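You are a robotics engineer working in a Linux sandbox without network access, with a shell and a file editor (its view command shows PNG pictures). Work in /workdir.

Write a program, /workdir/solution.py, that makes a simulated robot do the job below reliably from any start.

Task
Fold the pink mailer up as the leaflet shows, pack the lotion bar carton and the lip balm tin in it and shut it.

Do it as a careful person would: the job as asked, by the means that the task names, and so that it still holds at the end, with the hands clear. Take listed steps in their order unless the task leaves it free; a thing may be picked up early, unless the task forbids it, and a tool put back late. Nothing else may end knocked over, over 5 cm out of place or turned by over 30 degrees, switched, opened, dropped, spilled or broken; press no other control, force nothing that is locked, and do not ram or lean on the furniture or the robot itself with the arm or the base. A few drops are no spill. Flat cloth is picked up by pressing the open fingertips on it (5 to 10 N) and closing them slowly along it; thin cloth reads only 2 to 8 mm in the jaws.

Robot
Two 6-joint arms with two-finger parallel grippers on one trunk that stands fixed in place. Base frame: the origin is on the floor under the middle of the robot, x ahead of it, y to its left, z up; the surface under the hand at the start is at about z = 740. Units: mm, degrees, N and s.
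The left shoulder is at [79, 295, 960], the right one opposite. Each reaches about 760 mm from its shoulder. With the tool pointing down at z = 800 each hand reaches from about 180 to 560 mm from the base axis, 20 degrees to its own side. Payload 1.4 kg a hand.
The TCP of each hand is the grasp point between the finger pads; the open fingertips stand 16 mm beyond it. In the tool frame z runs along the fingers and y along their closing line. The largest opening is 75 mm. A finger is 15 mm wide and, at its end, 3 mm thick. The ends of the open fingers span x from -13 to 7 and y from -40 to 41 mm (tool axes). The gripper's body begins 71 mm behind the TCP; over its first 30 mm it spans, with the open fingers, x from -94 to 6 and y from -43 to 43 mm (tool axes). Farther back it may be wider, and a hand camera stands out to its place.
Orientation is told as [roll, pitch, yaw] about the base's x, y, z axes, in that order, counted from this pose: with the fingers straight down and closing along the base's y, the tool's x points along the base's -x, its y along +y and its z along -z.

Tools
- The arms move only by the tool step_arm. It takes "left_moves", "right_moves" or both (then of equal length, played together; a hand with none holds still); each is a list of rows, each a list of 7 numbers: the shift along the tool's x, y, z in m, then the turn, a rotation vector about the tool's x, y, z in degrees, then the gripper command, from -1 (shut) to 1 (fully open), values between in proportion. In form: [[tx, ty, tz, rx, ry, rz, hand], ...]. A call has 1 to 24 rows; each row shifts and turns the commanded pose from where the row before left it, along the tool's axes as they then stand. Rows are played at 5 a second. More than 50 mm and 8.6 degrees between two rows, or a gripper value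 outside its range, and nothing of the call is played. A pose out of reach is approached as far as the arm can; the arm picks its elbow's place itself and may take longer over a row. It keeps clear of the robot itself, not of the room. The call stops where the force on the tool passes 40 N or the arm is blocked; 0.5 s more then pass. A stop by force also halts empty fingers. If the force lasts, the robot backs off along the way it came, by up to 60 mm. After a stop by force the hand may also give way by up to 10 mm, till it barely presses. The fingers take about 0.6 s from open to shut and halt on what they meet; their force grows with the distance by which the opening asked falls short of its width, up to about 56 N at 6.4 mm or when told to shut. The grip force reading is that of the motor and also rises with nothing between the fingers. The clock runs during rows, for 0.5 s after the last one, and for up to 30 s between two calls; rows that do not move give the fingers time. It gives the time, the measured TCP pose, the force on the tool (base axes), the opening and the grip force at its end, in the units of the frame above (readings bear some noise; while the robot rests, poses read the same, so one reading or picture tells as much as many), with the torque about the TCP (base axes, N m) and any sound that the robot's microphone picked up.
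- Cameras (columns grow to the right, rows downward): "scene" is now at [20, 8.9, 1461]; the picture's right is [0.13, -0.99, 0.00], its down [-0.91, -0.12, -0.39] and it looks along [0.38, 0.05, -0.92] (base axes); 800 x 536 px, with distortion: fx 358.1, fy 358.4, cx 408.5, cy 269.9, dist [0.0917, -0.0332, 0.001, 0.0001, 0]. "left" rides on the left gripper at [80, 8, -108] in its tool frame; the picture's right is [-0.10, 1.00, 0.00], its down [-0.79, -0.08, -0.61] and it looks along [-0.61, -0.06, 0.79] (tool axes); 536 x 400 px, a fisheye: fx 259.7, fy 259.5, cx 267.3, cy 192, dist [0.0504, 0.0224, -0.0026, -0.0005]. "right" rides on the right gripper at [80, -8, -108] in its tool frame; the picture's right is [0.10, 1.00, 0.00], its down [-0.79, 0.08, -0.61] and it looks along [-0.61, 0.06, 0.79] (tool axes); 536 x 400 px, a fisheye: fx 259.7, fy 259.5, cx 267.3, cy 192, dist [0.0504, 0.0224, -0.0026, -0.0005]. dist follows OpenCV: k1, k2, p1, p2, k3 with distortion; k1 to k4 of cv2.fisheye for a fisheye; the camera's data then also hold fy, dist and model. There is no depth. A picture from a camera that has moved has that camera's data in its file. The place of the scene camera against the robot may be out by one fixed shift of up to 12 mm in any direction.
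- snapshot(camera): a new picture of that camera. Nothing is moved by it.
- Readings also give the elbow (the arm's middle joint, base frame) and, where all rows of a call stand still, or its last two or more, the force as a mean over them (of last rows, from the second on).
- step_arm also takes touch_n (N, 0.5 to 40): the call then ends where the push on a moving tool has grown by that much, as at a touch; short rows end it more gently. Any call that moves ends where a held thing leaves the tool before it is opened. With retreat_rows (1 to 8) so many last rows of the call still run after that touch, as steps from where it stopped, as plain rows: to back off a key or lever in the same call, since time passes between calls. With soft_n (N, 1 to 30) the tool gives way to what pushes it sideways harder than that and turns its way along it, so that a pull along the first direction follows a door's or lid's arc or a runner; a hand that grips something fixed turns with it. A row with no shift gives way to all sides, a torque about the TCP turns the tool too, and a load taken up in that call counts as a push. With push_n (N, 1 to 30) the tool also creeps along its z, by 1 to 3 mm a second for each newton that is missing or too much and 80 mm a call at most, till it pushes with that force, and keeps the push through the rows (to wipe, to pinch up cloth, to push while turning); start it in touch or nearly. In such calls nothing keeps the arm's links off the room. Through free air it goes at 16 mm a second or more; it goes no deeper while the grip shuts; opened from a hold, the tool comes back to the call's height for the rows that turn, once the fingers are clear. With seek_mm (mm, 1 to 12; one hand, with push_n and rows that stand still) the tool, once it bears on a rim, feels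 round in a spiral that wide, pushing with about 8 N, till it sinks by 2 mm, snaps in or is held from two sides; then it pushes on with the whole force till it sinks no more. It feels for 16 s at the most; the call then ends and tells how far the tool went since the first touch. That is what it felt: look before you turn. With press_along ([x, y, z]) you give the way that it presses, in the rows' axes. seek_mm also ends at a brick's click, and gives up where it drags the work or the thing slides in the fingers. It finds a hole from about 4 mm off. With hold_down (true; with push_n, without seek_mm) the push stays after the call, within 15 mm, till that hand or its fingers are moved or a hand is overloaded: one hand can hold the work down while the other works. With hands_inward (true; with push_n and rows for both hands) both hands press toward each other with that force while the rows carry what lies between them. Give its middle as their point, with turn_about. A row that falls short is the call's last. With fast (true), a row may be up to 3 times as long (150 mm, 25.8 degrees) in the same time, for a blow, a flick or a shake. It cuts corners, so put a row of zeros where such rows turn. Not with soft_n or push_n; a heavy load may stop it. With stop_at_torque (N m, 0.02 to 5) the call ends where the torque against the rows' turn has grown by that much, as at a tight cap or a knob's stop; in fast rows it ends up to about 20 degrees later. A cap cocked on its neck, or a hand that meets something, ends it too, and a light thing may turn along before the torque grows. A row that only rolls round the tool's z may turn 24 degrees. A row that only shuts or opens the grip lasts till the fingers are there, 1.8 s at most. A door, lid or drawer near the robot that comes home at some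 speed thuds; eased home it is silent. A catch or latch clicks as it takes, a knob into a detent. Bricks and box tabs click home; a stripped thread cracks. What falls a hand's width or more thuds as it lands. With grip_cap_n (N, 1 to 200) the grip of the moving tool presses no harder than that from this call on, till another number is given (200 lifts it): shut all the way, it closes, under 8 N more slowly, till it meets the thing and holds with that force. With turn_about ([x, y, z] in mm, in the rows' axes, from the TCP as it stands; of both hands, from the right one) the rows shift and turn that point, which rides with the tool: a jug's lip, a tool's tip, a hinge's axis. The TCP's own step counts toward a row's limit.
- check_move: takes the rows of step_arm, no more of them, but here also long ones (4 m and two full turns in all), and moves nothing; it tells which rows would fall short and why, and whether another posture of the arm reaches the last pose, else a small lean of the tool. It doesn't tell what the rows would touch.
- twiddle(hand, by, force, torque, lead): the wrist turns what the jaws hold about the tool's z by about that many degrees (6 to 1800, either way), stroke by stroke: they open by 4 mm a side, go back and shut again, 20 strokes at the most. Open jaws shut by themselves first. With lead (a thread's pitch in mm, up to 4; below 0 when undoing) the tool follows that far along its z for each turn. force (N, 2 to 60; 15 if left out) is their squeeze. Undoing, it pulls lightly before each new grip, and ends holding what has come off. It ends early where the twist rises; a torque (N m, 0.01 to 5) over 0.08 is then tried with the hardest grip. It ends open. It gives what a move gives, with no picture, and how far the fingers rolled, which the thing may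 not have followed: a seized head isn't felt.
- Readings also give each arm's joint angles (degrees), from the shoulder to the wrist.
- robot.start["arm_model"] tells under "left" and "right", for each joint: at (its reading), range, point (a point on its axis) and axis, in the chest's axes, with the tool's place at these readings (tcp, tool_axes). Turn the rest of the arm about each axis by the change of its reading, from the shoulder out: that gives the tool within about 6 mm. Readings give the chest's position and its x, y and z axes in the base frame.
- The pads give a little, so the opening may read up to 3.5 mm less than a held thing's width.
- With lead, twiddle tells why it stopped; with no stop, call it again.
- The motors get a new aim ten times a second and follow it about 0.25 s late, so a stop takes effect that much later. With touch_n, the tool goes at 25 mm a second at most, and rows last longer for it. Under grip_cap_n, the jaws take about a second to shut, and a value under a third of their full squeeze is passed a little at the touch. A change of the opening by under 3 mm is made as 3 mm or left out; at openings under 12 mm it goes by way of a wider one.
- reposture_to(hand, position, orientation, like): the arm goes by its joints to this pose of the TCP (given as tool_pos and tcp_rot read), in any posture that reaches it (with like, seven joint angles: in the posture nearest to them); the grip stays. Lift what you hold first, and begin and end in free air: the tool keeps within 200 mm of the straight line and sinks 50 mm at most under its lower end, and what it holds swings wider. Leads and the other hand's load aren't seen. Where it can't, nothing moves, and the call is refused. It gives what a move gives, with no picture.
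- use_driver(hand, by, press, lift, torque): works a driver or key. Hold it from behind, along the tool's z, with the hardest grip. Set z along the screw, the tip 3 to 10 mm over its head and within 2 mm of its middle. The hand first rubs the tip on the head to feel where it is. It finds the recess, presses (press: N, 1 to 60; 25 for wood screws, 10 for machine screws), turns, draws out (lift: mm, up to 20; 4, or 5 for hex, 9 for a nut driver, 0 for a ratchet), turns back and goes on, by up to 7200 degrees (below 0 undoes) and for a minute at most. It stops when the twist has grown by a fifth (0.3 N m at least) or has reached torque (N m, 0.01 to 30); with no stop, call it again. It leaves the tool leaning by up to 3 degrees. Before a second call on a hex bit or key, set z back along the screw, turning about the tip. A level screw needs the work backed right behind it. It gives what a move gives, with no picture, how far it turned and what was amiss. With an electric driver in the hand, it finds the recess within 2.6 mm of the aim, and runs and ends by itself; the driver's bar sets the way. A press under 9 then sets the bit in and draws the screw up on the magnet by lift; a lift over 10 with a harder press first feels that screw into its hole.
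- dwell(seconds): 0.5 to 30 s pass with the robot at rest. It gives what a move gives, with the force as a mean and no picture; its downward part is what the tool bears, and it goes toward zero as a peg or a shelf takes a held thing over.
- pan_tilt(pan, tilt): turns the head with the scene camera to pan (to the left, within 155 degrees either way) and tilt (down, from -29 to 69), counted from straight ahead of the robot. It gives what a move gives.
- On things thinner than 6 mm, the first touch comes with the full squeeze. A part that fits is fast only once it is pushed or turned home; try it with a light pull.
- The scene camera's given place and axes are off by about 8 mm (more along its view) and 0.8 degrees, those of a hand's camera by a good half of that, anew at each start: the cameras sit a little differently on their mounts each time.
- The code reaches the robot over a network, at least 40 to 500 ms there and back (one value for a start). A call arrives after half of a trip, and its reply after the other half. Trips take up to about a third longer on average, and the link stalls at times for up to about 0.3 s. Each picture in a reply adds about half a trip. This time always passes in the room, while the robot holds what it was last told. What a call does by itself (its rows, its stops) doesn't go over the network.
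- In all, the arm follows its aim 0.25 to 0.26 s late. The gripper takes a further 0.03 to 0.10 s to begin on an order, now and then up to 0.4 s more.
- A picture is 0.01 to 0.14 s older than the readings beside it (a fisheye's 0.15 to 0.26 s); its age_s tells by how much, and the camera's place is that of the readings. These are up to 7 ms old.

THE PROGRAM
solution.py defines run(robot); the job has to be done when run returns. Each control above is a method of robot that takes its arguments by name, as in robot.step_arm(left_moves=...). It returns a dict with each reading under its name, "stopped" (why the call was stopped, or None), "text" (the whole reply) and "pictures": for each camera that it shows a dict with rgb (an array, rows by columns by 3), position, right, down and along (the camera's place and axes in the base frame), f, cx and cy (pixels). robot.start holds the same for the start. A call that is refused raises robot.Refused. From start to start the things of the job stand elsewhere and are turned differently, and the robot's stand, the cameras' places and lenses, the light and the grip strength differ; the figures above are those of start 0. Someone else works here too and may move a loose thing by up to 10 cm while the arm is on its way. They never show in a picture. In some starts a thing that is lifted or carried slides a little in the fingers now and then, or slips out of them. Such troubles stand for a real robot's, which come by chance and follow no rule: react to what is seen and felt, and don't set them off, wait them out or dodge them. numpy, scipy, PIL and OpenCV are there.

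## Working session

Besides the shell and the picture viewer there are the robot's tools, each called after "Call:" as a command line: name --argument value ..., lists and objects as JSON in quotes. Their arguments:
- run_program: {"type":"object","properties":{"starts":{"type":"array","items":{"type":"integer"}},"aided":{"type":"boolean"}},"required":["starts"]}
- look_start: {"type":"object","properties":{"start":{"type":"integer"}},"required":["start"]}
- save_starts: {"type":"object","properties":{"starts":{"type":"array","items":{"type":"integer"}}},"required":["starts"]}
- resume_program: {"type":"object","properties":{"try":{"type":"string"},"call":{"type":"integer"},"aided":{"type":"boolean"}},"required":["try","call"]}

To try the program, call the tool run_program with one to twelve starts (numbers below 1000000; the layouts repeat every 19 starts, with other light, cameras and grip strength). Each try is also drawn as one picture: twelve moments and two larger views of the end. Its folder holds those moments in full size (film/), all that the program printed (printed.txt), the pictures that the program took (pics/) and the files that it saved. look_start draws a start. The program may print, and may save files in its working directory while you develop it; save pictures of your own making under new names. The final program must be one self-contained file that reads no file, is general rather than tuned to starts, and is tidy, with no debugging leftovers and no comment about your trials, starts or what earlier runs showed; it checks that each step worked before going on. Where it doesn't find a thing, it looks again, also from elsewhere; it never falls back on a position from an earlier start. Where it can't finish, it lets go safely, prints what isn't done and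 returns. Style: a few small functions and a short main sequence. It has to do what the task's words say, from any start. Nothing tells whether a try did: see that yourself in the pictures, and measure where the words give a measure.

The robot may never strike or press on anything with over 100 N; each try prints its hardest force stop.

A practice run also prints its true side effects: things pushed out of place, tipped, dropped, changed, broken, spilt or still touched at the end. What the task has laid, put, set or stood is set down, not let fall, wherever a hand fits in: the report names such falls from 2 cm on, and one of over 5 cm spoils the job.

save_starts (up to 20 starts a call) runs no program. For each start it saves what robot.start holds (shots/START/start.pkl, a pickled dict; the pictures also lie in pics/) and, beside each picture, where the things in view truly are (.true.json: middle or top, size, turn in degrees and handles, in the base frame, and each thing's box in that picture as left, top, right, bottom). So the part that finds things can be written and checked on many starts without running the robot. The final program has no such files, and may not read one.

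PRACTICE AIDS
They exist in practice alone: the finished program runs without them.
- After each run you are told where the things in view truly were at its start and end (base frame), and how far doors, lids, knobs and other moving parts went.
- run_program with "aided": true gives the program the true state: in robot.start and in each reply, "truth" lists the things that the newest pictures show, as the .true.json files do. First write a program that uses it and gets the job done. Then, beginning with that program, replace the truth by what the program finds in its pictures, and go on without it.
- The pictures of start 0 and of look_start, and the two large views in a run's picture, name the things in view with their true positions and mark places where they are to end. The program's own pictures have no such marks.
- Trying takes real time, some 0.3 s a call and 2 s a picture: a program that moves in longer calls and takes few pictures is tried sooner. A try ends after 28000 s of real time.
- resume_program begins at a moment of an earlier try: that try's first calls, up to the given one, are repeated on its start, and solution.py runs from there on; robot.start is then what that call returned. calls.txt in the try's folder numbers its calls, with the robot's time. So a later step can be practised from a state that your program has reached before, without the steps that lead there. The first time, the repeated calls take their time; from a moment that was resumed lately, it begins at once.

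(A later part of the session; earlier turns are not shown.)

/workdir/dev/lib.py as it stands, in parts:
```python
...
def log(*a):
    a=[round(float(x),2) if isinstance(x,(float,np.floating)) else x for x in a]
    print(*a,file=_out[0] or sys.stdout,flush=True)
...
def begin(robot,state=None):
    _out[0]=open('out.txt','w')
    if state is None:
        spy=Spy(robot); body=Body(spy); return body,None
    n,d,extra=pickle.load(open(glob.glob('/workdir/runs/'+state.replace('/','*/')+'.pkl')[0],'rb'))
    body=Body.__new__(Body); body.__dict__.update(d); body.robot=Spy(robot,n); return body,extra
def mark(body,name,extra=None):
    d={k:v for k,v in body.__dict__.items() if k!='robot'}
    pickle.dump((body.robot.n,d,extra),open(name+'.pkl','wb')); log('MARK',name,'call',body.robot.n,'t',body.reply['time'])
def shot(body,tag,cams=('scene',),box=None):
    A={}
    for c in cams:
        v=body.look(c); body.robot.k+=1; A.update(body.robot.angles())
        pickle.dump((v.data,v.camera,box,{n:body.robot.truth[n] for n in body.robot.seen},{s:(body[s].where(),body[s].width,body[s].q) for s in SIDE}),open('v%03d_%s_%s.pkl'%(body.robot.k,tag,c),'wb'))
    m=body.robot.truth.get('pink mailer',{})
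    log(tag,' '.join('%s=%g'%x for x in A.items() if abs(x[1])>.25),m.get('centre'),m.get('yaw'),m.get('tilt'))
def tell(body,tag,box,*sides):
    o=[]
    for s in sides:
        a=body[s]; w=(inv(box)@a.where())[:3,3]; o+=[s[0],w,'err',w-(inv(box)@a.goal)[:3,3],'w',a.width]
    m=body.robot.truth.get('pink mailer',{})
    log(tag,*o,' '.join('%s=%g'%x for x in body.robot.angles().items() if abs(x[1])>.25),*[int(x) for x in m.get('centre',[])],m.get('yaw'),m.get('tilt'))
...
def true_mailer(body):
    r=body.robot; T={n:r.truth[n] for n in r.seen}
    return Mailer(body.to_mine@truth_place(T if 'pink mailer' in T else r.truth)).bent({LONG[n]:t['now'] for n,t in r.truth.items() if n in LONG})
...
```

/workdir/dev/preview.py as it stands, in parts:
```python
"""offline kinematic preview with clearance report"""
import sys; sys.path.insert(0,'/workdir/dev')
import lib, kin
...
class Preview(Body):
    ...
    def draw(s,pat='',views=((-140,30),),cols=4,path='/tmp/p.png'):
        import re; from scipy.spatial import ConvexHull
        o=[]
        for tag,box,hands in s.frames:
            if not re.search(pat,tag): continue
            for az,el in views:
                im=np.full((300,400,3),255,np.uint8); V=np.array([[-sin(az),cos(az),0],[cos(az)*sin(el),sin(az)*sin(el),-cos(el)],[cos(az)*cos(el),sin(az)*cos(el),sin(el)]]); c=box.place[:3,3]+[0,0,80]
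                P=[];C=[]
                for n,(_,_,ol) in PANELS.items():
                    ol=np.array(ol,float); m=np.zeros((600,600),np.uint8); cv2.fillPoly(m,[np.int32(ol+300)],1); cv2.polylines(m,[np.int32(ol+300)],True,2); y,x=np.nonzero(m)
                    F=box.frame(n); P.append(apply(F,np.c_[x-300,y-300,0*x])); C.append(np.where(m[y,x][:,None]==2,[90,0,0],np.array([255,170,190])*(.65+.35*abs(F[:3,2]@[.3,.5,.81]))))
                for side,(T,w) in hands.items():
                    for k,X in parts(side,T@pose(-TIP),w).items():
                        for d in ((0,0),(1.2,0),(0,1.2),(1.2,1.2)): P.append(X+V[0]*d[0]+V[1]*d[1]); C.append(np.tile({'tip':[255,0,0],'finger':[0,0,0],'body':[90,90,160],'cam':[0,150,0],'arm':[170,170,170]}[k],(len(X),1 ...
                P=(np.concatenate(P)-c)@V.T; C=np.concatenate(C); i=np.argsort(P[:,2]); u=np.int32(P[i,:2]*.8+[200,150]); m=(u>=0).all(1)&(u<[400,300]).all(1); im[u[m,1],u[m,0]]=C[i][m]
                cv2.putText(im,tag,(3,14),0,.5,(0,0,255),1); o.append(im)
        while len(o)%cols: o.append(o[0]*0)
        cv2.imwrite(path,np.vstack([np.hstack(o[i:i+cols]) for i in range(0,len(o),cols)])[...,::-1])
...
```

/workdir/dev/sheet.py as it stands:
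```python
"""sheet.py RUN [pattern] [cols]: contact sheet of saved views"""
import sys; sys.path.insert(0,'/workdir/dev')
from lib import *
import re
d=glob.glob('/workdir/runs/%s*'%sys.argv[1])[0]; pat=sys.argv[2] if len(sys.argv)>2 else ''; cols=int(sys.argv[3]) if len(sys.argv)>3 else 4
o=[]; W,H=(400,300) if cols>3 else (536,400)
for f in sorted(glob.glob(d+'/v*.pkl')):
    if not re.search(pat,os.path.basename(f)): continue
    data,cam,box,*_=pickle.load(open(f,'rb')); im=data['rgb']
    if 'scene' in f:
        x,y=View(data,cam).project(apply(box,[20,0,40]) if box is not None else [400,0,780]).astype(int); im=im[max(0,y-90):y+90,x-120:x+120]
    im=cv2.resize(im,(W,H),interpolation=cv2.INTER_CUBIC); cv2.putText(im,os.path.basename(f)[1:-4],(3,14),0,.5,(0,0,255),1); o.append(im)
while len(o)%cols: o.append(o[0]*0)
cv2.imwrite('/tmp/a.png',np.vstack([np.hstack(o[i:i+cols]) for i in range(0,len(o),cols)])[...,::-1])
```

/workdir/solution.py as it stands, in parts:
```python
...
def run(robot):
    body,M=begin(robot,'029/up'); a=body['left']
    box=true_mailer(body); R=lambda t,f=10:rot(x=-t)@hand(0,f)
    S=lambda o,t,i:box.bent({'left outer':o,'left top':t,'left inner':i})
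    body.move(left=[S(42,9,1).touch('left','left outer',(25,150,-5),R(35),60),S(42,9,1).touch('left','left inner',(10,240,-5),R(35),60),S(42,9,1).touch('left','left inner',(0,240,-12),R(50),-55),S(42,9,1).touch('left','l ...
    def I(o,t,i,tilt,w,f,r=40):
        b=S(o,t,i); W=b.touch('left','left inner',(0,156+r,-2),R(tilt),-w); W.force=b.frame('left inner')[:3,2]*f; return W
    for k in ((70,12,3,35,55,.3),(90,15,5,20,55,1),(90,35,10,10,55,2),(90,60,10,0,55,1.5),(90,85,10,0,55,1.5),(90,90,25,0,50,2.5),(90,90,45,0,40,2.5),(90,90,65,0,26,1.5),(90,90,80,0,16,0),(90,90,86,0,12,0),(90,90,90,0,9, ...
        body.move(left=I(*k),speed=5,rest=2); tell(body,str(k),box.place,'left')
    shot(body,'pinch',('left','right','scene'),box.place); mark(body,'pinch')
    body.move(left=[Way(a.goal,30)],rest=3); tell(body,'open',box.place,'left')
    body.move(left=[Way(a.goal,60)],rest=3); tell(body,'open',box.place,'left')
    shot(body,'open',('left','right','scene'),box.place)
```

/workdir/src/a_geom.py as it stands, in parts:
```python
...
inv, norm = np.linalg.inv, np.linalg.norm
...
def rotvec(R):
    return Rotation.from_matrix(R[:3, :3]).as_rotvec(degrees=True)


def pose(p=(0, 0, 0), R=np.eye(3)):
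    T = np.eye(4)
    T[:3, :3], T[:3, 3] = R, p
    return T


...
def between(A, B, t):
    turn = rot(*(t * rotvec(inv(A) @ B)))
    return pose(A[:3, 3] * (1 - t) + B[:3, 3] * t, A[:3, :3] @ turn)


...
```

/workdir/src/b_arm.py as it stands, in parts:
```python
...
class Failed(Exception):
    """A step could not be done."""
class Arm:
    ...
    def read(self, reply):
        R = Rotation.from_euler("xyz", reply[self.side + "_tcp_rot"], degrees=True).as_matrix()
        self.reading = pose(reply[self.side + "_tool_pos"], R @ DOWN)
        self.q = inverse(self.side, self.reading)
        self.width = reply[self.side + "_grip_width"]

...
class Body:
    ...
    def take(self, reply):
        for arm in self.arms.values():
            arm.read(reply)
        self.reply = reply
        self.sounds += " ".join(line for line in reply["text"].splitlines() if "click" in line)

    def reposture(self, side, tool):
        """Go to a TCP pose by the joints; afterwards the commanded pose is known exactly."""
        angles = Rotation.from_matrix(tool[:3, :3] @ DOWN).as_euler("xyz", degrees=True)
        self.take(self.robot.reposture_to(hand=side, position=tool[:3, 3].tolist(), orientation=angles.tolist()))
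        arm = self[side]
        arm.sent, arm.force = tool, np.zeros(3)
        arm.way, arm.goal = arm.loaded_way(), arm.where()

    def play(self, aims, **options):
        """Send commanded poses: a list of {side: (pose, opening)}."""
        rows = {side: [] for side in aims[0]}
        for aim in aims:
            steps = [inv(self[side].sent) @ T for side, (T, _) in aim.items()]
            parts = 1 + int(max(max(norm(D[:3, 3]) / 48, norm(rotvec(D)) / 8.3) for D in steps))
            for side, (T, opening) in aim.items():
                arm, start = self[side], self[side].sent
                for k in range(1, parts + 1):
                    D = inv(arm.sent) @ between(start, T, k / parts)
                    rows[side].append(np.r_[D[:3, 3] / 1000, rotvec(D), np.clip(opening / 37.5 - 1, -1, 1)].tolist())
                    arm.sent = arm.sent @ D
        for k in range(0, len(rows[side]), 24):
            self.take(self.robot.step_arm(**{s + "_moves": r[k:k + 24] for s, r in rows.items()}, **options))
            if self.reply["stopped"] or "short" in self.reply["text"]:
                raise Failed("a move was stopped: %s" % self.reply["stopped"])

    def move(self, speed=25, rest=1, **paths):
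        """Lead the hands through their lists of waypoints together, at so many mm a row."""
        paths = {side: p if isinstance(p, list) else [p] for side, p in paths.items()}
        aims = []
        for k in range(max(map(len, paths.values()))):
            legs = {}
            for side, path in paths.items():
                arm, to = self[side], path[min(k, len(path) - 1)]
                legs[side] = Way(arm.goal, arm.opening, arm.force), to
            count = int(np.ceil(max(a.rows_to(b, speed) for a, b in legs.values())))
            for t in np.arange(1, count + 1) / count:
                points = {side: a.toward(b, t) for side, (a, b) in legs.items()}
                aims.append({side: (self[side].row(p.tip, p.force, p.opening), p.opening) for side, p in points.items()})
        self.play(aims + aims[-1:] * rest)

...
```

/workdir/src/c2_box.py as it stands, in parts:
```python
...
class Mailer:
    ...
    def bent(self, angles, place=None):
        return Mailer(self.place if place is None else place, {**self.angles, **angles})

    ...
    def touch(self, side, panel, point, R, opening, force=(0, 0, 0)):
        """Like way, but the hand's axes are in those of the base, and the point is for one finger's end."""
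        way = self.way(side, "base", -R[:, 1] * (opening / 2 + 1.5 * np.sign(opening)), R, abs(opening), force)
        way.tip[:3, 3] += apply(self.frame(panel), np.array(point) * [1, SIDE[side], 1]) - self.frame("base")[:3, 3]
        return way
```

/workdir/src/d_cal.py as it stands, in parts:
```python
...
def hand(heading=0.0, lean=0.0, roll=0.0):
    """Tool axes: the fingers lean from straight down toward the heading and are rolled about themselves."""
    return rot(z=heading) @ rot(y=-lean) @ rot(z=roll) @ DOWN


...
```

Call:
resume_program --try "029_start3" --call 209 --aided true

```text
start 3: the program crashed; ended at 533 s after 10 calls; force stops 0; side effects: mailer is still touched; mailer left side is still touched; mailer left inner is still touched; picture: runs/030_start3/film.png
truly, at the start (base frame, mm): pink mailer middle [383.0, 40.0, 741.0], turned -87.0 degrees; lotion bar carton middle [511.0, 355.0, 749.0], turned -98.0 degrees; pink mailer inside top [387.0, 40.0, 743.0], turned -87.0 degrees; lip balm tin middle [510.0, -287.0, 748.0], turned -111.0 degrees; pink mailer right inner wall middle [392.0, -146.0, 741.0], turned to -0.0 degrees (shut 90.0, open 0.0); pink mailer left inner wall middle [375.0, 225.0, 741.0], turned to -0.0 degrees (shut 90.0, open 0.0); pink mailer right wall top middle [390.0, -113.0, 741.0], turned to -0.0 degrees (shut 90.0, open 0.0); pink mailer left wall top middle [376.0, 192.0, 741.0], turned to -0.0 degrees (shut 90.0, open 0.0); pink mailer right front ear middle [308.0, -72.0, 741.0], turned to -0.0 degrees (shut 90.0, open 0.0); pink mailer right outer wall middle [389.0, -79.0, 741.0], turned to -0.0 degrees (shut 90.0, open 0.0)
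truly, at the end (base frame, mm): pink mailer middle [376.0, 43.0, 741.0], turned -94.0 degrees; lotion bar carton middle [511.0, 355.0, 749.0], turned -98.0 degrees; pink mailer inside top [380.0, 42.0, 743.0], turned -94.0 degrees; lip balm tin middle [510.0, -287.0, 748.0], turned -111.0 degrees; pink mailer left inner wall middle [381.0, 119.0, 777.0], turned to 109.9 degrees (shut 90.0, open 0.0); pink mailer left outer wall middle [382.0, 131.0, 772.0], turned to 89.5 degrees (shut 90.0, open 0.0); pink mailer left wall top middle [382.0, 128.0, 804.0], turned to 57.8 degrees (shut 90.0, open 0.0); pink mailer left front ear middle [346.0, 130.0, 775.0], turned to 89.3 degrees (shut 90.0, open 0.0); pink mailer back wall middle [458.0, 37.0, 742.0], turned to 0.0 degrees (shut 90.0, open 0.0); pink mailer front wall middle [318.0, 47.0, 771.0], turned to 76.9 degrees (shut 90.0, open 0.0); pink mailer right outer wall middle [368.0, -76.0, 742.0], turned to 0.0 degrees (shut 90.0, open 0.0); pink mailer left back ear middle [464.0, 144.0, 742.0], turned to 0.0 degrees (shut 90.0, open 0.0); pink mailer right back ear middle [449.0, -70.0, 742.0], turned to 0.0 degrees (shut 90.0, open 0.0); pink mailer right front ear middle [310.0, -61.0, 770.0], turned to -1.2 degrees (shut 90.0, open 0.0); pink mailer right wall top middle [365.0, -110.0, 742.0], turned to -0.0 degrees (shut 90.0, open 0.0); pink mailer right inner wall middle [363.0, -143.0, 742.0], turned to -0.0 degrees (shut 90.0, open 0.0)
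truly, parts that move: pink mailer right inner wall turns from 90 (shut) to 0 (open) degrees: -0 at the start, -0 to -0 on the way, -0 at the end; pink mailer left inner wall turns from 90 (shut) to 0 (open) degrees: -0 at the start, -1.6 to 109.9 on the way, 109.9 at the end; pink mailer right wall top turns from 90 (shut) to 0 (open) degrees: -0 at the start, -0 to -0 on the way, -0 at the end; pink mailer left wall top turns from 90 (shut) to 0 (open) degrees: -0 at the start, -0 to 70.1 on the way, 57.8 at the end; pink mailer right front ear turns from 90 (shut) to 0 (open) degrees: -0 at the start, -1.2 to -0 on the way, -1.2 at the end; pink mailer right outer wall turns from 90 (shut) to 0 (open) degrees: -0 at the start, -0 to -0 on the way, 0 at the end; pink mailer left front ear turns from 90 (shut) to 0 (open) degrees: 82.1 at the start, 82.1 to 107.8 on the way, 89.3 at the end; pink mailer back wall turns from 90 (shut) to 0 (open) degrees: 0 at the start, 0 to 0 on the way, 0 at the end
Traceback (most recent call last):
  File "solution.py", line 11, in run
    body.move(left=I(*k),speed=5,rest=2); tell(body,str(k),box.place,'left')
    ~~~~~~~~~^^^^^^^^^^^^^^^^^^^^^^^^^^^
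  File "/workdir/src/b_arm.py", line 150, in move
    self.play(aims + aims[-1:] * rest)
    ~~~~~~~~~^^^^^^^^^^^^^^^^^^^^^^^^^
  File "/workdir/src/b_arm.py", line 135, in play
    raise Failed("a move was stopped: %s" % self.reply["stopped"])
lib.Failed: a move was stopped: stopped in row 4 (left hand): the held thing left the tool; the commanded pose is now the measured one
```

```bash
cd /workdir; cut -c1-190 $(ls -d runs/* | tail -1)/out.txt
```

```text
behind l [  0.  193.2  50.6] err [ 0.   4.2 -0. ] w 56.6 F=77.4 Lfe=82.2 Lo=43.5 Lt=9.5 Li=1.3 Rfe=-1.2 376 43 741 -94.0 0
(70, 12, 3, 35, 55, 0.3) l [  0.7 143.2  88.9] err [0.7 3.8 0.5] w 56.6 F=77 Lfe=83.4 Lo=70.5 Lt=10.5 Li=1.4 Rfe=-1.2 376 43 741 -94.0 0
(90, 15, 5, 20, 55, 1) l [ -0.5 104.3  98.3] err [-0.5  2.2  1.1] w 56.6 F=76.6 Lfe=89.8 Lo=90.3 Lt=14.7 Li=4.2 Rfe=-1.2 376 43 741 -94.0 0
(90, 35, 10, 10, 55, 2) l [-0.8 87.  94.6] err [-0.8  0.7  2. ] w 56.5 F=76.5 Lfe=107.8 Lo=94.2 Lt=25.6 Li=11.4 Rfe=-1.2 376 43 741 -94.0 0
(90, 60, 10, 0, 55, 1.5) l [-0.5 74.6 82.9] err [-0.5 -0.1  1.6] w 56.6 F=76.5 Lfe=105.9 Lo=93.8 Lt=51.7 Li=12.8 Rfe=-1.2 376 43 741 -94.0 0
(90, 85, 10, 0, 55, 1.5) l [-0.7 72.  65.4] err [-0.7  1.3  3.9] w 56.6 F=76.5 Lfe=103 Lo=92.6 Lt=67.5 Li=22.8 Rfe=-1.2 376 43 741 -94.0 0
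(90, 90, 25, 0, 50, 2.5) l [-0.4 76.7 48.6] err [-0.4  5.6  1.2] w 49.8 F=76.6 Lfe=97.6 Lo=90.4 Lt=70.1 Li=51.2 Rfe=-1.2 376 43 741 -94.0 0
(90, 90, 45, 0, 40, 2.5) l [-1.  77.8 37.9] err [-1.   4.4  2.2] w 39.8 F=76.5 Lfe=88.8 Lo=88 Lt=68.9 Li=72.4 Rfe=-1.2 376 43 741 -94.0 0
(90, 90, 65, 0, 26, 1.5) l [ 0.4 77.8 32.4] err [0.4 0.4 5.2] w 25.9 F=76.6 Lfe=89 Lo=88.6 Lt=65.3 Li=89.6 Rfe=-1.2 376 43 741 -94.0 0
```

```bash
cd /workdir; python3 - <<'EOF'
s=open('/workdir/src/b_arm.py').read()
i=s.index('    def play(self'); j=s.index('    def move(self')
s=s[:i]+'''    def play(self, aims):
        """Send commanded poses: a list of {side: (pose, opening)}."""
        while aims:
            rows, owners = {side: [] for side in aims[0]}, []
            while len(owners) < 24 and sum(owners) < len(aims):
                aim = aims[sum(owners)]
                steps = {side: inv(self[side].sent) @ T for side, (T, _) in aim.items()}
                parts = 1 + int(max(max(norm(D[:3, 3]) / 48, norm(rotvec(D)) / 8.3) for D in steps.values()))
                for side, whole in steps.items():
                    D = between(np.eye(4), whole, 1 / parts)
                    rows[side].append(np.r_[D[:3, 3] / 1000, rotvec(D), min(aim[side][1] / 37.5 - 1, 1)].tolist())
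                    self[side].sent = self[side].sent @ D
                owners.append(parts == 1)
            self.take(self.robot.step_arm(**{side + "_moves": r for side, r in rows.items()}))
            stop = self.reply["stopped"] or ("a row fell short" if "short" in self.reply["text"] else None)
            if stop:
                log("  STOP", stop)  # DEV
                for side in rows:
                    self[side].sent = self[side].reading
                if "left the tool" not in stop:
                    raise Failed("a move ended early: %s" % stop)
                owners = owners[:int(re.search(r"row (\\d+)", stop)[1])]
            aims = aims[sum(owners):]

'''+s[j:]
open('/workdir/src/b_arm.py','w').write(s)
s=open('/workdir/src/a_geom.py').read()
open('/workdir/src/a_geom.py','w').write('import re\n\n'+s)
s=open('/workdir/solution.py').read()
s=s.replace("tell(body,str(k),box.place,'left')","tell(body,str(k),box.place,'left','right')").replace("(90,90,90,0,5,0)","(90,90,90,0,5,0),(90,90,90,0,0.01,0)")
open('/workdir/solution.py','w').write(s)
EOF
```

```text
(no output)
```

Call:
resume_program --try "029_start3" --call 209 --aided true

```text
start 3: the program ran to its end; ended at 543 s after 22 calls; force stops 0; side effects: mailer is still touched; mailer left inner is still touched; picture: runs/031_start3/film.png
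truly, at the start (base frame, mm): pink mailer middle [383.0, 40.0, 741.0], turned -87.0 degrees; lotion bar carton middle [511.0, 355.0, 749.0], turned -98.0 degrees; pink mailer inside top [387.0, 40.0, 743.0], turned -87.0 degrees; lip balm tin middle [510.0, -287.0, 748.0], turned -111.0 degrees; pink mailer right inner wall middle [392.0, -146.0, 741.0], turned to -0.0 degrees (shut 90.0, open 0.0); pink mailer left inner wall middle [375.0, 225.0, 741.0], turned to -0.0 degrees (shut 90.0, open 0.0); pink mailer right wall top middle [390.0, -113.0, 741.0], turned to -0.0 degrees (shut 90.0, open 0.0); pink mailer left wall top middle [376.0, 192.0, 741.0], turned to -0.0 degrees (shut 90.0, open 0.0); pink mailer right front ear middle [308.0, -72.0, 741.0], turned to -0.0 degrees (shut 90.0, open 0.0); pink mailer right outer wall middle [389.0, -79.0, 741.0], turned to -0.0 degrees (shut 90.0, open 0.0)
truly, at the end (base frame, mm): pink mailer middle [376.0, 46.0, 741.0], turned -95.0 degrees; lotion bar carton middle [511.0, 355.0, 749.0], turned -98.0 degrees; pink mailer inside top [380.0, 46.0, 743.0], turned -95.0 degrees; pink mailer left inner wall middle [381.0, 113.0, 785.0], turned to 92.7 degrees (shut 90.0, open 0.0); pink mailer left outer wall middle [383.0, 136.0, 772.0], turned to 87.4 degrees (shut 90.0, open 0.0); pink mailer left wall top middle [383.0, 134.0, 805.0], turned to 49.1 degrees (shut 90.0, open 0.0); pink mailer left front ear middle [348.0, 134.0, 775.0], turned to 88.7 degrees (shut 90.0, open 0.0); pink mailer back wall middle [458.0, 40.0, 741.0], turned to -0.0 degrees (shut 90.0, open 0.0); pink mailer right outer wall middle [366.0, -72.0, 741.0], turned to -0.0 degrees (shut 90.0, open 0.0); pink mailer front wall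 middle [318.0, 51.0, 771.0], turned to 78.2 degrees (shut 90.0, open 0.0); pink mailer left back ear middle [465.0, 147.0, 742.0], turned to 0.0 degrees (shut 90.0, open 0.0); pink mailer right back ear middle [447.0, -67.0, 742.0], turned to 0.0 degrees (shut 90.0, open 0.0); pink mailer right front ear middle [309.0, -56.0, 770.0], turned to -1.2 degrees (shut 90.0, open 0.0); pink mailer right wall top middle [364.0, -106.0, 741.0], turned to 0.0 degrees (shut 90.0, open 0.0); pink mailer right inner wall middle [361.0, -139.0, 742.0], turned to 0.0 degrees (shut 90.0, open 0.0); pink mailer lid middle [538.0, 33.0, 741.0], turned to 0.0 degrees (shut 90.0, open 0.0)
truly, parts that move: pink mailer right inner wall turns from 90 (shut) to 0 (open) degrees: -0 at the start, -0 to -0 on the way, 0 at the end; pink mailer left inner wall turns from 90 (shut) to 0 (open) degrees: -0 at the start, -0 to 122.9 on the way, 92.7 at the end; pink mailer right wall top turns from 90 (shut) to 0 (open) degrees: -0 at the start, -0 to -0 on the way, 0 at the end; pink mailer left wall top turns from 90 (shut) to 0 (open) degrees: -0 at the start, -0 to 70.3 on the way, 49.1 at the end; pink mailer right front ear turns from 90 (shut) to 0 (open) degrees: -0 at the start, -1.2 to -0 on the way, -1.2 at the end; pink mailer right outer wall turns from 90 (shut) to 0 (open) degrees: -0 at the start, -0 to -0 on the way, -0 at the end; pink mailer left outer wall turns from 90 (shut) to 0 (open) degrees: 88.4 at the start, 43.4 to 94.1 on the way, 87.4 at the end; pink mailer left front ear turns from 90 (shut) to 0 (open) degrees: 89 at the start, 82.2 to 107.3 on the way, 88.7 at the end
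```

```bash
cd /workdir; cut -c1-220 $(ls -d runs/* | tail -1)/out.txt | tail -n +9; python3 dev/sheet.py 031 '' 3
```

```text
(90, 90, 65, 0, 26, 1.5) l [ 0.5 77.8 32.8] err [0.5 0.5 5.6] w 25.9 r [  6.9 -27.6   0.2] err [-8.   2.  -3.3] w 49.9 F=76.7 Lfe=89 Lo=88.6 Lt=65.7 Li=88.9 Rfe=-1.2 376 43 741 -94.0 0
  STOP stopped in row 4 (left hand): the held thing left the tool; the commanded pose is now the measured one
(90, 90, 80, 0, 16, 0) l [ 0.5 82.3 30.7] err [0.5 0.2 7.2] w 16.3 r [ 17.9 -23.   13.5] err [ 2.9  6.6 10. ] w 49.9 F=77.1 Lfe=89.3 Lo=89.4 Lt=60.3 Li=107.5 Rfe=-1.2 376 43 741 -94.0 0
  STOP stopped in row 3 (left hand): the held thing left the tool; the commanded pose is now the measured one
(90, 90, 86, 0, 12, 0) l [ 0.8 83.7 30.5] err [ 0.8 -0.5  7.7] w 12.5 r [ 18.9 -22.7  14.9] err [ 3.9  6.9 11.4] w 49.9 F=77.5 Lfe=89.6 Lo=90.1 Lt=53.9 Li=119.1 Rfe=-1.2 376 43 741 -94.0 0
(90, 90, 90, 0, 9, 0) l [ 0.3 84.3 30.3] err [ 0.3 -1.2  7.7] w 10.2 r [ 19.  -22.6  15. ] err [ 4.   7.1 11.5] w 49.9 F=77.7 Lfe=89.9 Lo=90.4 Lt=54.7 Li=121.5 Rfe=-1.2 376 43 741 -94.0 0
(90, 90, 90, 0, 5, 0) l [ 0.6 85.7 30.3] err [0.6 2.2 7.7] w 8.2 r [ 19.  -22.6  15.1] err [ 4.   7.1 11.6] w 49.9 F=77.9 Lfe=89.9 Lo=90.4 Lt=56.4 Li=122.9 Rfe=-1.2 376 43 742 -94.0 0
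(90, 90, 90, 0, 0.01, 0) l [ 0.8 85.7 30.3] err [0.8 4.7 7.7] w 8.2 r [ 19.  -22.6  15.1] err [ 4.   7.1 11.6] w 49.9 F=78.1 Lfe=89.9 Lo=90.4 Lt=56.7 Li=122.7 Rfe=-1.2 376 43 742 -94.0 0
pinch F=78.1 Lfe=89.9 Lo=90.4 Lt=56.8 Li=122.6 Rfe=-1.2 [376.0, 43.0, 742.0] -94.0 0
MARK pinch call 226 t 538.3
open l [ 0.1 79.6 24.9] err [ 0.1 -1.4  2.3] w 29.6 F=78.2 Lfe=89.1 Lo=88.8 Lt=51.8 Li=103.5 Rfe=-1.2 376 46 741 -95.0 0
open l [ 0.2 79.8 24.9] err [ 0.2 -1.2  2.3] w 59.5 F=78.2 Lfe=88.7 Lo=87.4 Lt=49.1 Li=92.7 Rfe=-1.2 376 46 741 -95.0 0
open F=78.2 Lfe=88.7 Lo=87.4 Lt=49.1 Li=92.7 Rfe=-1.2 [376.0, 46.0, 741.0] -95.0 0
```

View /tmp/a.png

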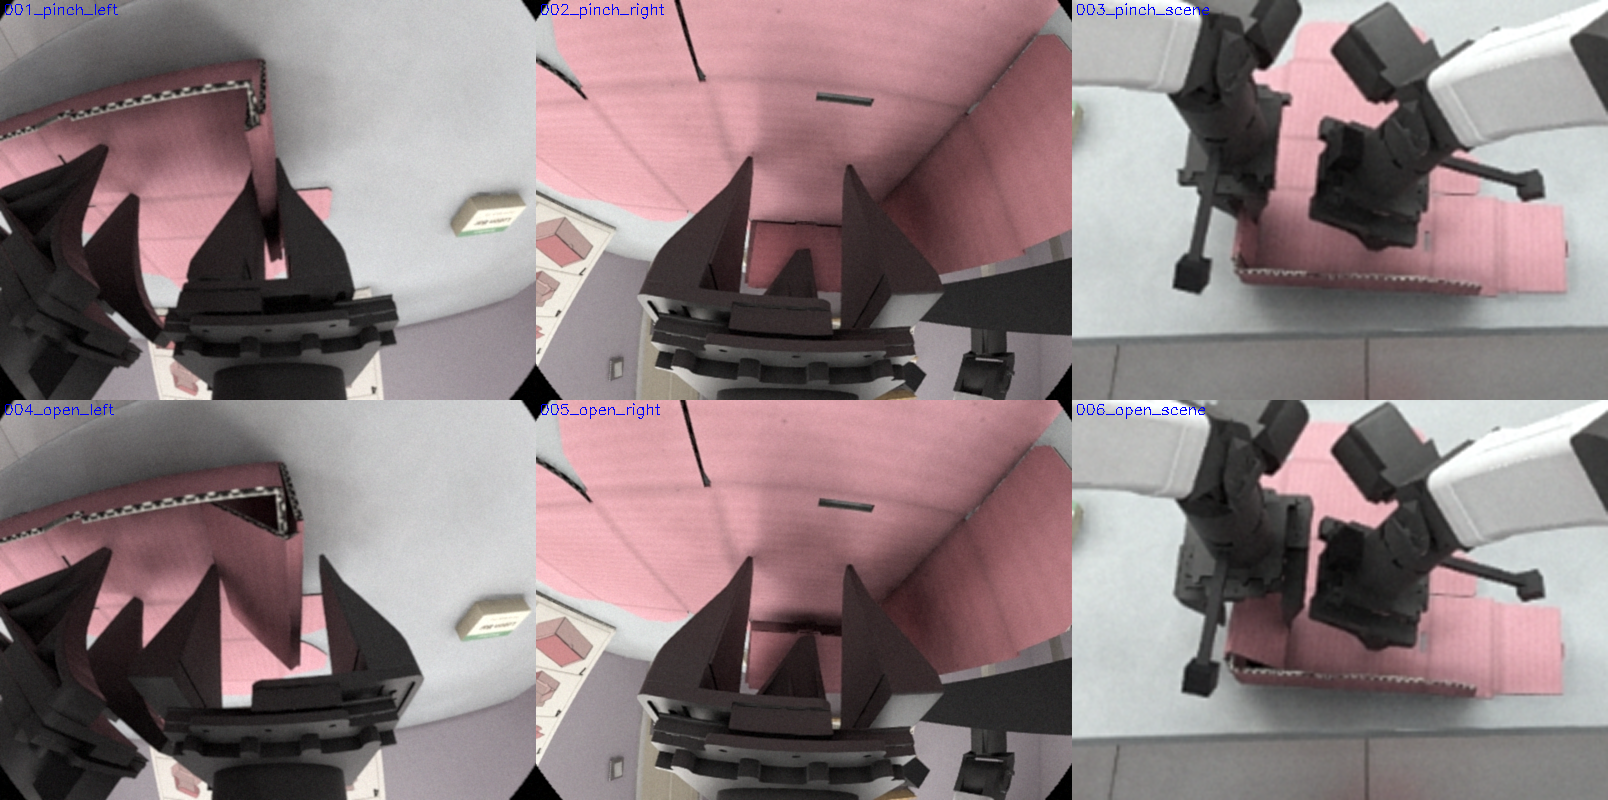

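```bash
cd /workdir; cat > solution.py <<'EOF'
import sys; sys.path.insert(0,'/workdir/dev')
from lib import *
def run(robot):
    body,M=begin(robot,'031/pinch'); a=body['left']; r=body['right']
    body.reposture('right',pose([0,-40,90])@r.reading)
    shot(body,'s'); box=true_mailer(body); R=hand(0,10)
    W=lambda z,w,f=0:box.touch('left','base',(0,91.4,z),R,w,(0,0,-f))
    def T(t): tell(body,t,box.place,'left')
    def trial():
        for k in ((28,13),(18,13),(18,13,6),(10,12,8),(10,10,12),(10,7,18)):
            body.move(left=W(*k),speed=4,rest=2); T(str(k))
        body.move(left=[W(20,22),W(28,22)],speed=4,rest=2); T('open')
    trial()
    H=lambda t,l:rot(y=t)@hand(-90,l)
    F=lambda e,r=-100,f=0:box.bent({'front':e}).touch('right','front',(r,65,-4),H(-15,40),0,(f,0,0))
    body.move(right=[F(60,-170),F(60),F(72)],speed=15)
    for e in (83,88,94):
        body.move(right=F(e,f=.5),speed=4); T('F%d'%e)
        trial()
        if 'click' in body.sounds: break
    body.move(right=F(60),speed=4); T('F free')
    body.move(left=W(28,60)); T('free')
    shot(body,'open',('left','right','scene'),box.place)
EOF
```

```text
(no output)
```

Call:
resume_program --try "031_start3" --call 226 --aided true

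```text
start 3: the program ran to its end; ended at 601 s after 40 calls; force stops 0; side effects: mailer left side is still touched; mailer left inner is still touched; picture: runs/032_start3/film.png
truly, at the start (base frame, mm): pink mailer middle [383.0, 40.0, 741.0], turned -87.0 degrees; lotion bar carton middle [511.0, 355.0, 749.0], turned -98.0 degrees; pink mailer inside top [387.0, 40.0, 743.0], turned -87.0 degrees; lip balm tin middle [510.0, -287.0, 748.0], turned -111.0 degrees; pink mailer right inner wall middle [392.0, -146.0, 741.0], turned to -0.0 degrees (shut 90.0, open 0.0); pink mailer left inner wall middle [375.0, 225.0, 741.0], turned to -0.0 degrees (shut 90.0, open 0.0); pink mailer right wall top middle [390.0, -113.0, 741.0], turned to -0.0 degrees (shut 90.0, open 0.0); pink mailer left wall top middle [376.0, 192.0, 741.0], turned to -0.0 degrees (shut 90.0, open 0.0); pink mailer right front ear middle [308.0, -72.0, 741.0], turned to -0.0 degrees (shut 90.0, open 0.0); pink mailer right outer wall middle [389.0, -79.0, 741.0], turned to -0.0 degrees (shut 90.0, open 0.0)
truly, at the end (base frame, mm): pink mailer middle [388.0, 38.0, 743.0], turned -92.0 degrees; lotion bar carton middle [511.0, 355.0, 749.0], turned -98.0 degrees; pink mailer inside top [392.0, 37.0, 744.0], turned -92.0 degrees; lip balm tin middle [510.0, -287.0, 748.0], turned -111.0 degrees; pink mailer left inner wall middle [390.0, 102.0, 795.0], turned to 84.5 degrees (shut 90.0, open 0.0); pink mailer left outer wall middle [391.0, 129.0, 775.0], turned to 83.3 degrees (shut 90.0, open 0.0); pink mailer left front ear middle [356.0, 124.0, 776.0], turned to 87.8 degrees (shut 90.0, open 0.0); pink mailer left wall top middle [391.0, 130.0,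 808.0], turned to 41.2 degrees (shut 90.0, open 0.0); pink mailer right front ear middle [328.0, -69.0, 770.0], turned to -1.2 degrees (shut 90.0, open 0.0); pink mailer front wall middle [331.0, 39.0, 772.0], turned to 80.0 degrees (shut 90.0, open 0.0); pink mailer left back ear middle [472.0, 143.0, 744.0], turned to 0.1 degrees (shut 90.0, open 0.0); pink mailer right outer wall middle [385.0, -81.0, 742.0], turned to 0.8 degrees (shut 90.0, open 0.0); pink mailer back wall middle [470.0, 35.0, 743.0], turned to -0.1 degrees (shut 90.0, open 0.0); pink mailer right wall top middle [384.0, -115.0, 742.0], turned to 0.4 degrees (shut 90.0, open 0.0); pink mailer right inner wall middle [383.0, -148.0, 742.0], turned to 0.2 degrees (shut 90.0, open 0.0); pink mailer left lid wing middle [553.0, 132.0, 744.0], turned to 0.1 degrees (shut 90.0, open 0.0)
truly, parts that move: pink mailer right inner wall turns from 90 (shut) to 0 (open) degrees: -0 at the start, -0 to 0.2 on the way, 0.2 at the end; pink mailer left inner wall turns from 90 (shut) to 0 (open) degrees: -0 at the start, -0 to 122.9 on the way, 84.5 at the end; pink mailer right wall top turns from 90 (shut) to 0 (open) degrees: -0 at the start, -0 to 0.4 on the way, 0.4 at the end; pink mailer left wall top turns from 90 (shut) to 0 (open) degrees: -0 at the start, -0 to 70.3 on the way, 41.2 at the end; pink mailer right front ear turns from 90 (shut) to 0 (open) degrees: -0 at the start, -1.2 to -0 on the way, -1.2 at the end; pink mailer right outer wall turns from 90 (shut) to 0 (open) degrees: -0 at the start, -0 to 1.1 on the way, 0.8 at the end; pink mailer left outer wall turns from 90 (shut) to 0 (open) degrees: 88.4 at the start, 43.4 to 94.1 on the way, 83.3 at the end; pink mailer left front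 ear turns from 90 (shut) to 0 (open) degrees: 89 at the start, 82.2 to 107.3 on the way, 87.8 at the end
```

```bash
cd /workdir; cut -c1-220 $(ls -d runs/* | tail -1)/out.txt
```

```text
s F=78.3 Lfe=89.9 Lo=90.4 Lt=57.1 Li=122.4 Rfe=-1.2 [376.0, 43.0, 742.0] -94.0 0
(28, 13) l [ 0.7 83.3 30.5] err [ 0.7 -0.1  1. ] w 13.4 F=78.4 Lfe=89.8 Lo=90.3 Lt=52.8 Li=119.2 Rfe=-1.2 376 44 742 -94.0 0
(18, 13) l [ 1.2 85.3 23.9] err [1.2 1.9 4.4] w 12.8 F=78.5 Lfe=89.9 Lo=90.3 Lt=54.3 Li=119.9 Rfe=-1.2 376 45 741 -95.0 0
(18, 13, 6) l [-2.2 88.6 12.3] err [-2.2  5.2 -7.2] w 12.6 F=78.5 Lfe=89.9 Lo=90.4 Lt=55.5 Li=120.2 Rfe=-1.2 375 47 741 -95.0 0
(10, 12, 8) l [-3.3 90.2  4.9] err [-3.3  6.3 -6.6] w 12.2 F=78.6 Lfe=89.9 Lo=90.4 Lt=56.8 Li=120.1 Rfe=-1.2 375 49 741 -94.0 0
  STOP stopped in row 3 (left hand): the held thing left the tool; the commanded pose is now the measured one
(10, 10, 12) l [-3.4 91.2  5.2] err [-3.4  6.3 -6.3] w 8.3 F=78.8 Lfe=89.8 Lo=90.4 Lt=58 Li=121.5 Rfe=-1.2 375 48 741 -94.0 0
(10, 7, 18) l [-2.6 92.4  5.2] err [-2.6  6.  -6.3] w 8.6 F=78.8 Lfe=89.9 Lo=90.4 Lt=58.6 Li=121 Rfe=-1.2 375 49 741 -94.0 0
open l [ 0.4 81.9 27.2] err [ 0.4  3.  -2.3] w 20.3 F=78.9 Lfe=89.4 Lo=89.8 Lt=54.7 Li=113.7 Rfe=-1.2 Ro=0.4 380 45 754 -94.0 4
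F83 l [ 0.7 81.5 27.8] err [ 0.7  2.6 -1.7] w 20.3 F=78.9 Lfe=89.4 Lo=89.8 Lt=55 Li=113.8 Rfe=-1.2 Ro=0.9 384 45 754 -92.0 4
(28, 13) l [ 0.3 84.9 27.3] err [ 0.3  1.5 -2.2] w 11.5 F=79 Lfe=89.9 Lo=90.4 Lt=57.5 Li=119.8 Rfe=-1.2 Ro=0.8 384 44 754 -92.0 4
(18, 13) l [ 0.3 83.9 19. ] err [ 0.3  0.5 -0.5] w 11.5 F=79 Lfe=89.9 Lo=90.4 Lt=57.8 Li=119.6 Rfe=-1.2 Ro=0.8 384 43 749 -92.0 2
(18, 13, 6) l [-3.2 85.7 10.6] err [-3.2  2.3 -8.9] w 11.4 F=79.1 B=0.6 Lfe=89.9 Lo=90.4 Lt=58.7 Li=119.6 Rfe=-1.2 Ro=0.6 383 44 742 -91.0 1
(10, 12, 8) l [-4.  87.5  5. ] err [-4.   3.6 -6.5] w 11.4 F=79.1 Lfe=89.9 Lo=90.4 Lt=59.1 Li=119.4 Rfe=-1.2 Ro=0.5 383 45 742 -91.0 0
(10, 10, 12) l [-3.3 87.8  4.8] err [-3.3  2.9 -6.7] w 9.9 F=79.2 Lfe=89.9 Lo=90.4 Lt=59.8 Li=119.7 Rfe=-1.2 Ro=0.5 383 45 741 -91.0 0
(10, 7, 18) l [-3.  87.6  5.2] err [-3.   1.2 -6.3] w 9.3 F=79.3 Lfe=89.9 Lo=90.4 Lt=60 Li=119.6 Rfe=-1.2 Ro=0.5 383 45 741 -91.0 0
open l [-0.  82.9 25.9] err [-0.   4.  -3.6] w 22.4 F=79.3 Lfe=89.4 Lo=89.7 Lt=54.9 Li=112.4 Rfe=-1.2 Rbe=0.4 Ro=0.8 385 47 755 -92.0 4
F88 l [-0.1 82.7 26.2] err [-0.1  3.8 -3.3] w 22.4 F=79.3 Lfe=89.4 Lo=89.7 Lt=55 Li=112.3 Rfe=-1.2 Rbe=0.4 Ro=0.8 386 47 756 -91.0 4
(28, 13) l [-0.  84.1 27.7] err [-0.   0.7 -1.8] w 12.6 F=79.4 Lfe=89.8 Lo=90.3 Lt=57.8 Li=118.8 Rfe=-1.2 Rbe=0.4 Ro=0.8 386 44 757 -91.0 4
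(18, 13) l [ 0.2 84.2 19.9] err [0.2 0.8 0.4] w 12.6 F=79.4 Lfe=89.8 Lo=90.3 Lt=57.8 Li=118.8 Rfe=-1.2 Rbe=0.4 Ro=0.7 386 43 751 -91.0 3
(18, 13, 6) l [-5.5 86.6  9. ] err [ -5.5   3.2 -10.5] w 12.6 F=79.4 B=0.7 Lfe=89.9 Lo=90.4 Lt=58.5 Li=119.4 Rfe=-1.2 Rbe=0.4 Ro=0.7 384 45 744 -89.0 1
(10, 12, 8) l [-2.1 88.5  4.9] err [-2.1  4.6 -6.6] w 12.8 F=79.5 Lfe=89.9 Lo=90.4 Lt=59.9 Li=119.6 Rfe=-1.2 Rbe=0.4 Ro=0.4 385 44 742 -91.0 0
(10, 10, 12) l [-1.8 88.7  4.9] err [-1.8  3.8 -6.6] w 9.9 F=79.5 Lfe=89.9 Lo=90.4 Lt=60.5 Li=119 Rfe=-1.2 Rbe=0.4 Ro=0.4 385 46 741 -91.0 0
(10, 7, 18) l [-1.1 88.6  5.2] err [-1.1  2.2 -6.3] w 8.8 F=79.6 Lfe=89.9 Lo=90.4 Lt=60.8 Li=118.9 Rfe=-1.2 Rbe=0.4 Ro=0.4 385 46 741 -91.0 0
open l [ 1.1 80.9 28.5] err [ 1.1  2.  -1. ] w 20.3 F=79.8 Lfe=89.4 Lo=89.7 Lt=56.3 Li=112.8 Rfe=-1.2 Rbe=0.5 Ro=0.9 388 44 756 -92.0 5
F94 l [ 1.2 80.8 28.6] err [ 1.2  1.9 -0.9] w 20.3 F=79.8 Lfe=89.4 Lo=89.7 Lt=56.4 Li=112.9 Rfe=-1.2 Rbe=0.5 Ro=1.1 389 44 756 -91.0 5
(28, 13) l [-0.3 84.2 27.5] err [-0.3  0.8 -2. ] w 12.8 F=79.8 Lfe=89.8 Lo=90.3 Lt=58.6 Li=118.2 Rfe=-1.2 Rbe=0.5 Ro=0.8 388 44 756 -91.0 4
(18, 13) l [-0.6 84.2 19.7] err [-0.6  0.8  0.2] w 12.8 F=79.8 Lfe=89.8 Lo=90.3 Lt=58.6 Li=118.1 Rfe=-1.2 Rbe=0.5 Ro=0.7 388 44 751 -90.0 3
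(18, 13, 6) l [-4.9 86.6  9.4] err [ -4.9   3.2 -10.1] w 12.8 F=79.8 B=0.8 Lfe=89.9 Lo=90.4 Lt=59.3 Li=119.1 Rfe=-1.2 Rbe=0.5 Ro=0.7 387 44 743 -89.0 1
(10, 12, 8) l [-2.9 87.2  5.4] err [-2.9  3.3 -6.1] w 10.6 F=79.8 Lfe=90 Lo=90.4 Lt=60.6 Li=119 Rfe=-1.2 Rbe=0.5 Ro=0.5 388 44 741 -89.0 0
(10, 10, 12) l [-2.3 87.7  5.1] err [-2.3  2.8 -6.4] w 10.4 F=79.9 Lfe=90 Lo=90.4 Lt=60.7 Li=118.9 Rfe=-1.2 Rbe=0.5 Ro=0.5 388 45 741 -90.0 0
(10, 7, 18) l [-1.7 87.7  5.3] err [-1.7  1.3 -6.2] w 9.4 F=79.9 Lfe=89.9 Lo=90.4 Lt=60.8 Li=118.9 Rfe=-1.2 Rbe=0.5 Ro=0.5 388 45 741 -90.0 0
open l [-0.4 83.4 26.8] err [-0.4  4.5 -2.7] w 21.8 F=80.2 Lfe=89.4 Lo=89.6 Lt=56.9 Li=111.3 Rfe=-1.2 Rbe=0.8 Ro=1.1 389 47 756 -90.0 4
F free l [-0.5 83.3 27.2] err [-0.5  4.4 -2.3] w 21.8 F=80.2 Lfe=89.4 Lo=89.6 Lt=56.9 Li=111.3 Rfe=-1.2 Ro=1.1 389 47 756 -90.0 5
free l [-0.2 61.8 29.3] err [-0.2  1.9 -0.2] w 59.8 F=80 Lfe=87.8 Lo=83.3 Lt=41.2 Li=84.5 Rfe=-1.2 Ro=0.8 Rt=0.4 388 38 743 -92.0 1
open F=80 Lfe=87.8 Lo=83.3 Lt=41.2 Li=84.5 Rfe=-1.2 Rbe=0.9 Ro=0.8 Rt=0.4 [388.0, 38.0, 743.0] -92.0 1
```

```bash
cd /workdir; cat > solution.py <<'EOF'
import sys; sys.path.insert(0,'/workdir/dev')
from lib import *
def run(robot):
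    body,M=begin(robot,'031/pinch'); a=body['left']; r=body['right']
    body.reposture('right',pose([0,-40,90])@r.reading)
    shot(body,'s'); box=true_mailer(body); R=hand(0,10)
    W=lambda z,w,f=0:box.touch('left','base',(0,91.4,z),R,w,(0,0,-f))
    def T(t): tell(body,t,box.place,'left')
    body.move(left=[W(28,16),W(10,16,4),W(4,16,16)],speed=4,rest=2); T('down')
    box=true_mailer(body)
    H=lambda t,l:rot(y=t)@hand(-90,l)
    F=lambda e,r=-103,f=0:box.bent({'front':e}).touch('right','front',(r,30,-4),H(-15,40),0,(f,0,0))
    body.move(right=[F(60,-170),F(60),F(72)],speed=15)
    for e,f in ((82,0),(85,0),(88,0),(91,.5),(94,1),(97,1.5)):
        body.move(right=F(e,f=f),speed=4); T('F%d'%e)
        for w in (12,8,4,16):
            body.move(left=W(4,w,16),rest=3); T('  w%d'%w)
        if 'click' in body.sounds: break
    body.move(right=F(60),speed=4); T('F free')
    body.move(left=[W(4,16),W(8,60)]); T('free')
    shot(body,'open',('left','right','scene'),box.place); mark(body,'end')
EOF
```

```text
(no output)
```

Call:
resume_program --try "031_start3" --call 226 --aided true

```text
start 3: the program ran to its end; ended at 595 s after 39 calls; force stops 0; side effects: mailer left side is still touched; mailer left inner is still touched; picture: runs/033_start3/film.png
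truly, at the start (base frame, mm): pink mailer middle [383.0, 40.0, 741.0], turned -87.0 degrees; lotion bar carton middle [511.0, 355.0, 749.0], turned -98.0 degrees; pink mailer inside top [387.0, 40.0, 743.0], turned -87.0 degrees; lip balm tin middle [510.0, -287.0, 748.0], turned -111.0 degrees; pink mailer right inner wall middle [392.0, -146.0, 741.0], turned to -0.0 degrees (shut 90.0, open 0.0); pink mailer left inner wall middle [375.0, 225.0, 741.0], turned to -0.0 degrees (shut 90.0, open 0.0); pink mailer right wall top middle [390.0, -113.0, 741.0], turned to -0.0 degrees (shut 90.0, open 0.0); pink mailer left wall top middle [376.0, 192.0, 741.0], turned to -0.0 degrees (shut 90.0, open 0.0); pink mailer right front ear middle [308.0, -72.0, 741.0], turned to -0.0 degrees (shut 90.0, open 0.0); pink mailer right outer wall middle [389.0, -79.0, 741.0], turned to -0.0 degrees (shut 90.0, open 0.0)
truly, at the end (base frame, mm): pink mailer middle [377.0, 38.0, 743.0], turned -95.0 degrees; lotion bar carton middle [511.0, 355.0, 749.0], turned -98.0 degrees; pink mailer inside top [381.0, 37.0, 744.0], turned -95.0 degrees; lip balm tin middle [510.0, -287.0, 748.0], turned -111.0 degrees; pink mailer left outer wall middle [385.0, 132.0, 773.0], turned to 76.4 degrees (shut 90.0, open 0.0); pink mailer left front ear middle [350.0, 126.0, 776.0], turned to 86.0 degrees (shut 90.0, open 0.0); pink mailer left inner wall middle [383.0, 109.0, 802.0], turned to 87.4 degrees (shut 90.0, open 0.0); pink mailer left wall top middle [385.0, 138.0, 806.0], turned to 29.8 degrees (shut 90.0, open 0.0); pink mailer front wall middle [320.0, 42.0, 772.0], turned to 79.7 degrees (shut 90.0, open 0.0); pink mailer right front ear middle [311.0, -65.0, 770.0],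 turned to -1.2 degrees (shut 90.0, open 0.0); pink mailer left back ear middle [466.0, 138.0, 744.0], turned to 0.1 degrees (shut 90.0, open 0.0); pink mailer back wall middle [459.0, 31.0, 743.0], turned to -0.0 degrees (shut 90.0, open 0.0); pink mailer right outer wall middle [368.0, -81.0, 742.0], turned to 0.6 degrees (shut 90.0, open 0.0); pink mailer right wall top middle [365.0, -115.0, 742.0], turned to 0.0 degrees (shut 90.0, open 0.0); pink mailer left lid wing middle [547.0, 123.0, 744.0], turned to 0.0 degrees (shut 90.0, open 0.0); pink mailer lid middle [539.0, 25.0, 743.0], turned to 0.0 degrees (shut 90.0, open 0.0)
truly, parts that move: pink mailer right inner wall turns from 90 (shut) to 0 (open) degrees: -0 at the start, -0 to -0 on the way, 0 at the end; pink mailer left inner wall turns from 90 (shut) to 0 (open) degrees: -0 at the start, -0 to 122.6 on the way, 87.4 at the end; pink mailer right wall top turns from 90 (shut) to 0 (open) degrees: -0 at the start, -0 to -0 on the way, 0 at the end; pink mailer left wall top turns from 90 (shut) to 0 (open) degrees: -0 at the start, -0 to 60.8 on the way, 29.8 at the end; pink mailer right front ear turns from 90 (shut) to 0 (open) degrees: -0 at the start, -1.2 to -0 on the way, -1.2 at the end; pink mailer right outer wall turns from 90 (shut) to 0 (open) degrees: -0 at the start, -0 to 0.6 on the way, 0.6 at the end; pink mailer left outer wall turns from 90 (shut) to 0 (open) degrees: 90.4 at the start, 76.4 to 90.5 on the way, 76.4 at the end; pink mailer left front ear turns from 90 (shut) to 0 (open) degrees: 89.9 at the start, 86 to 90 on the way, 86 at the end
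```

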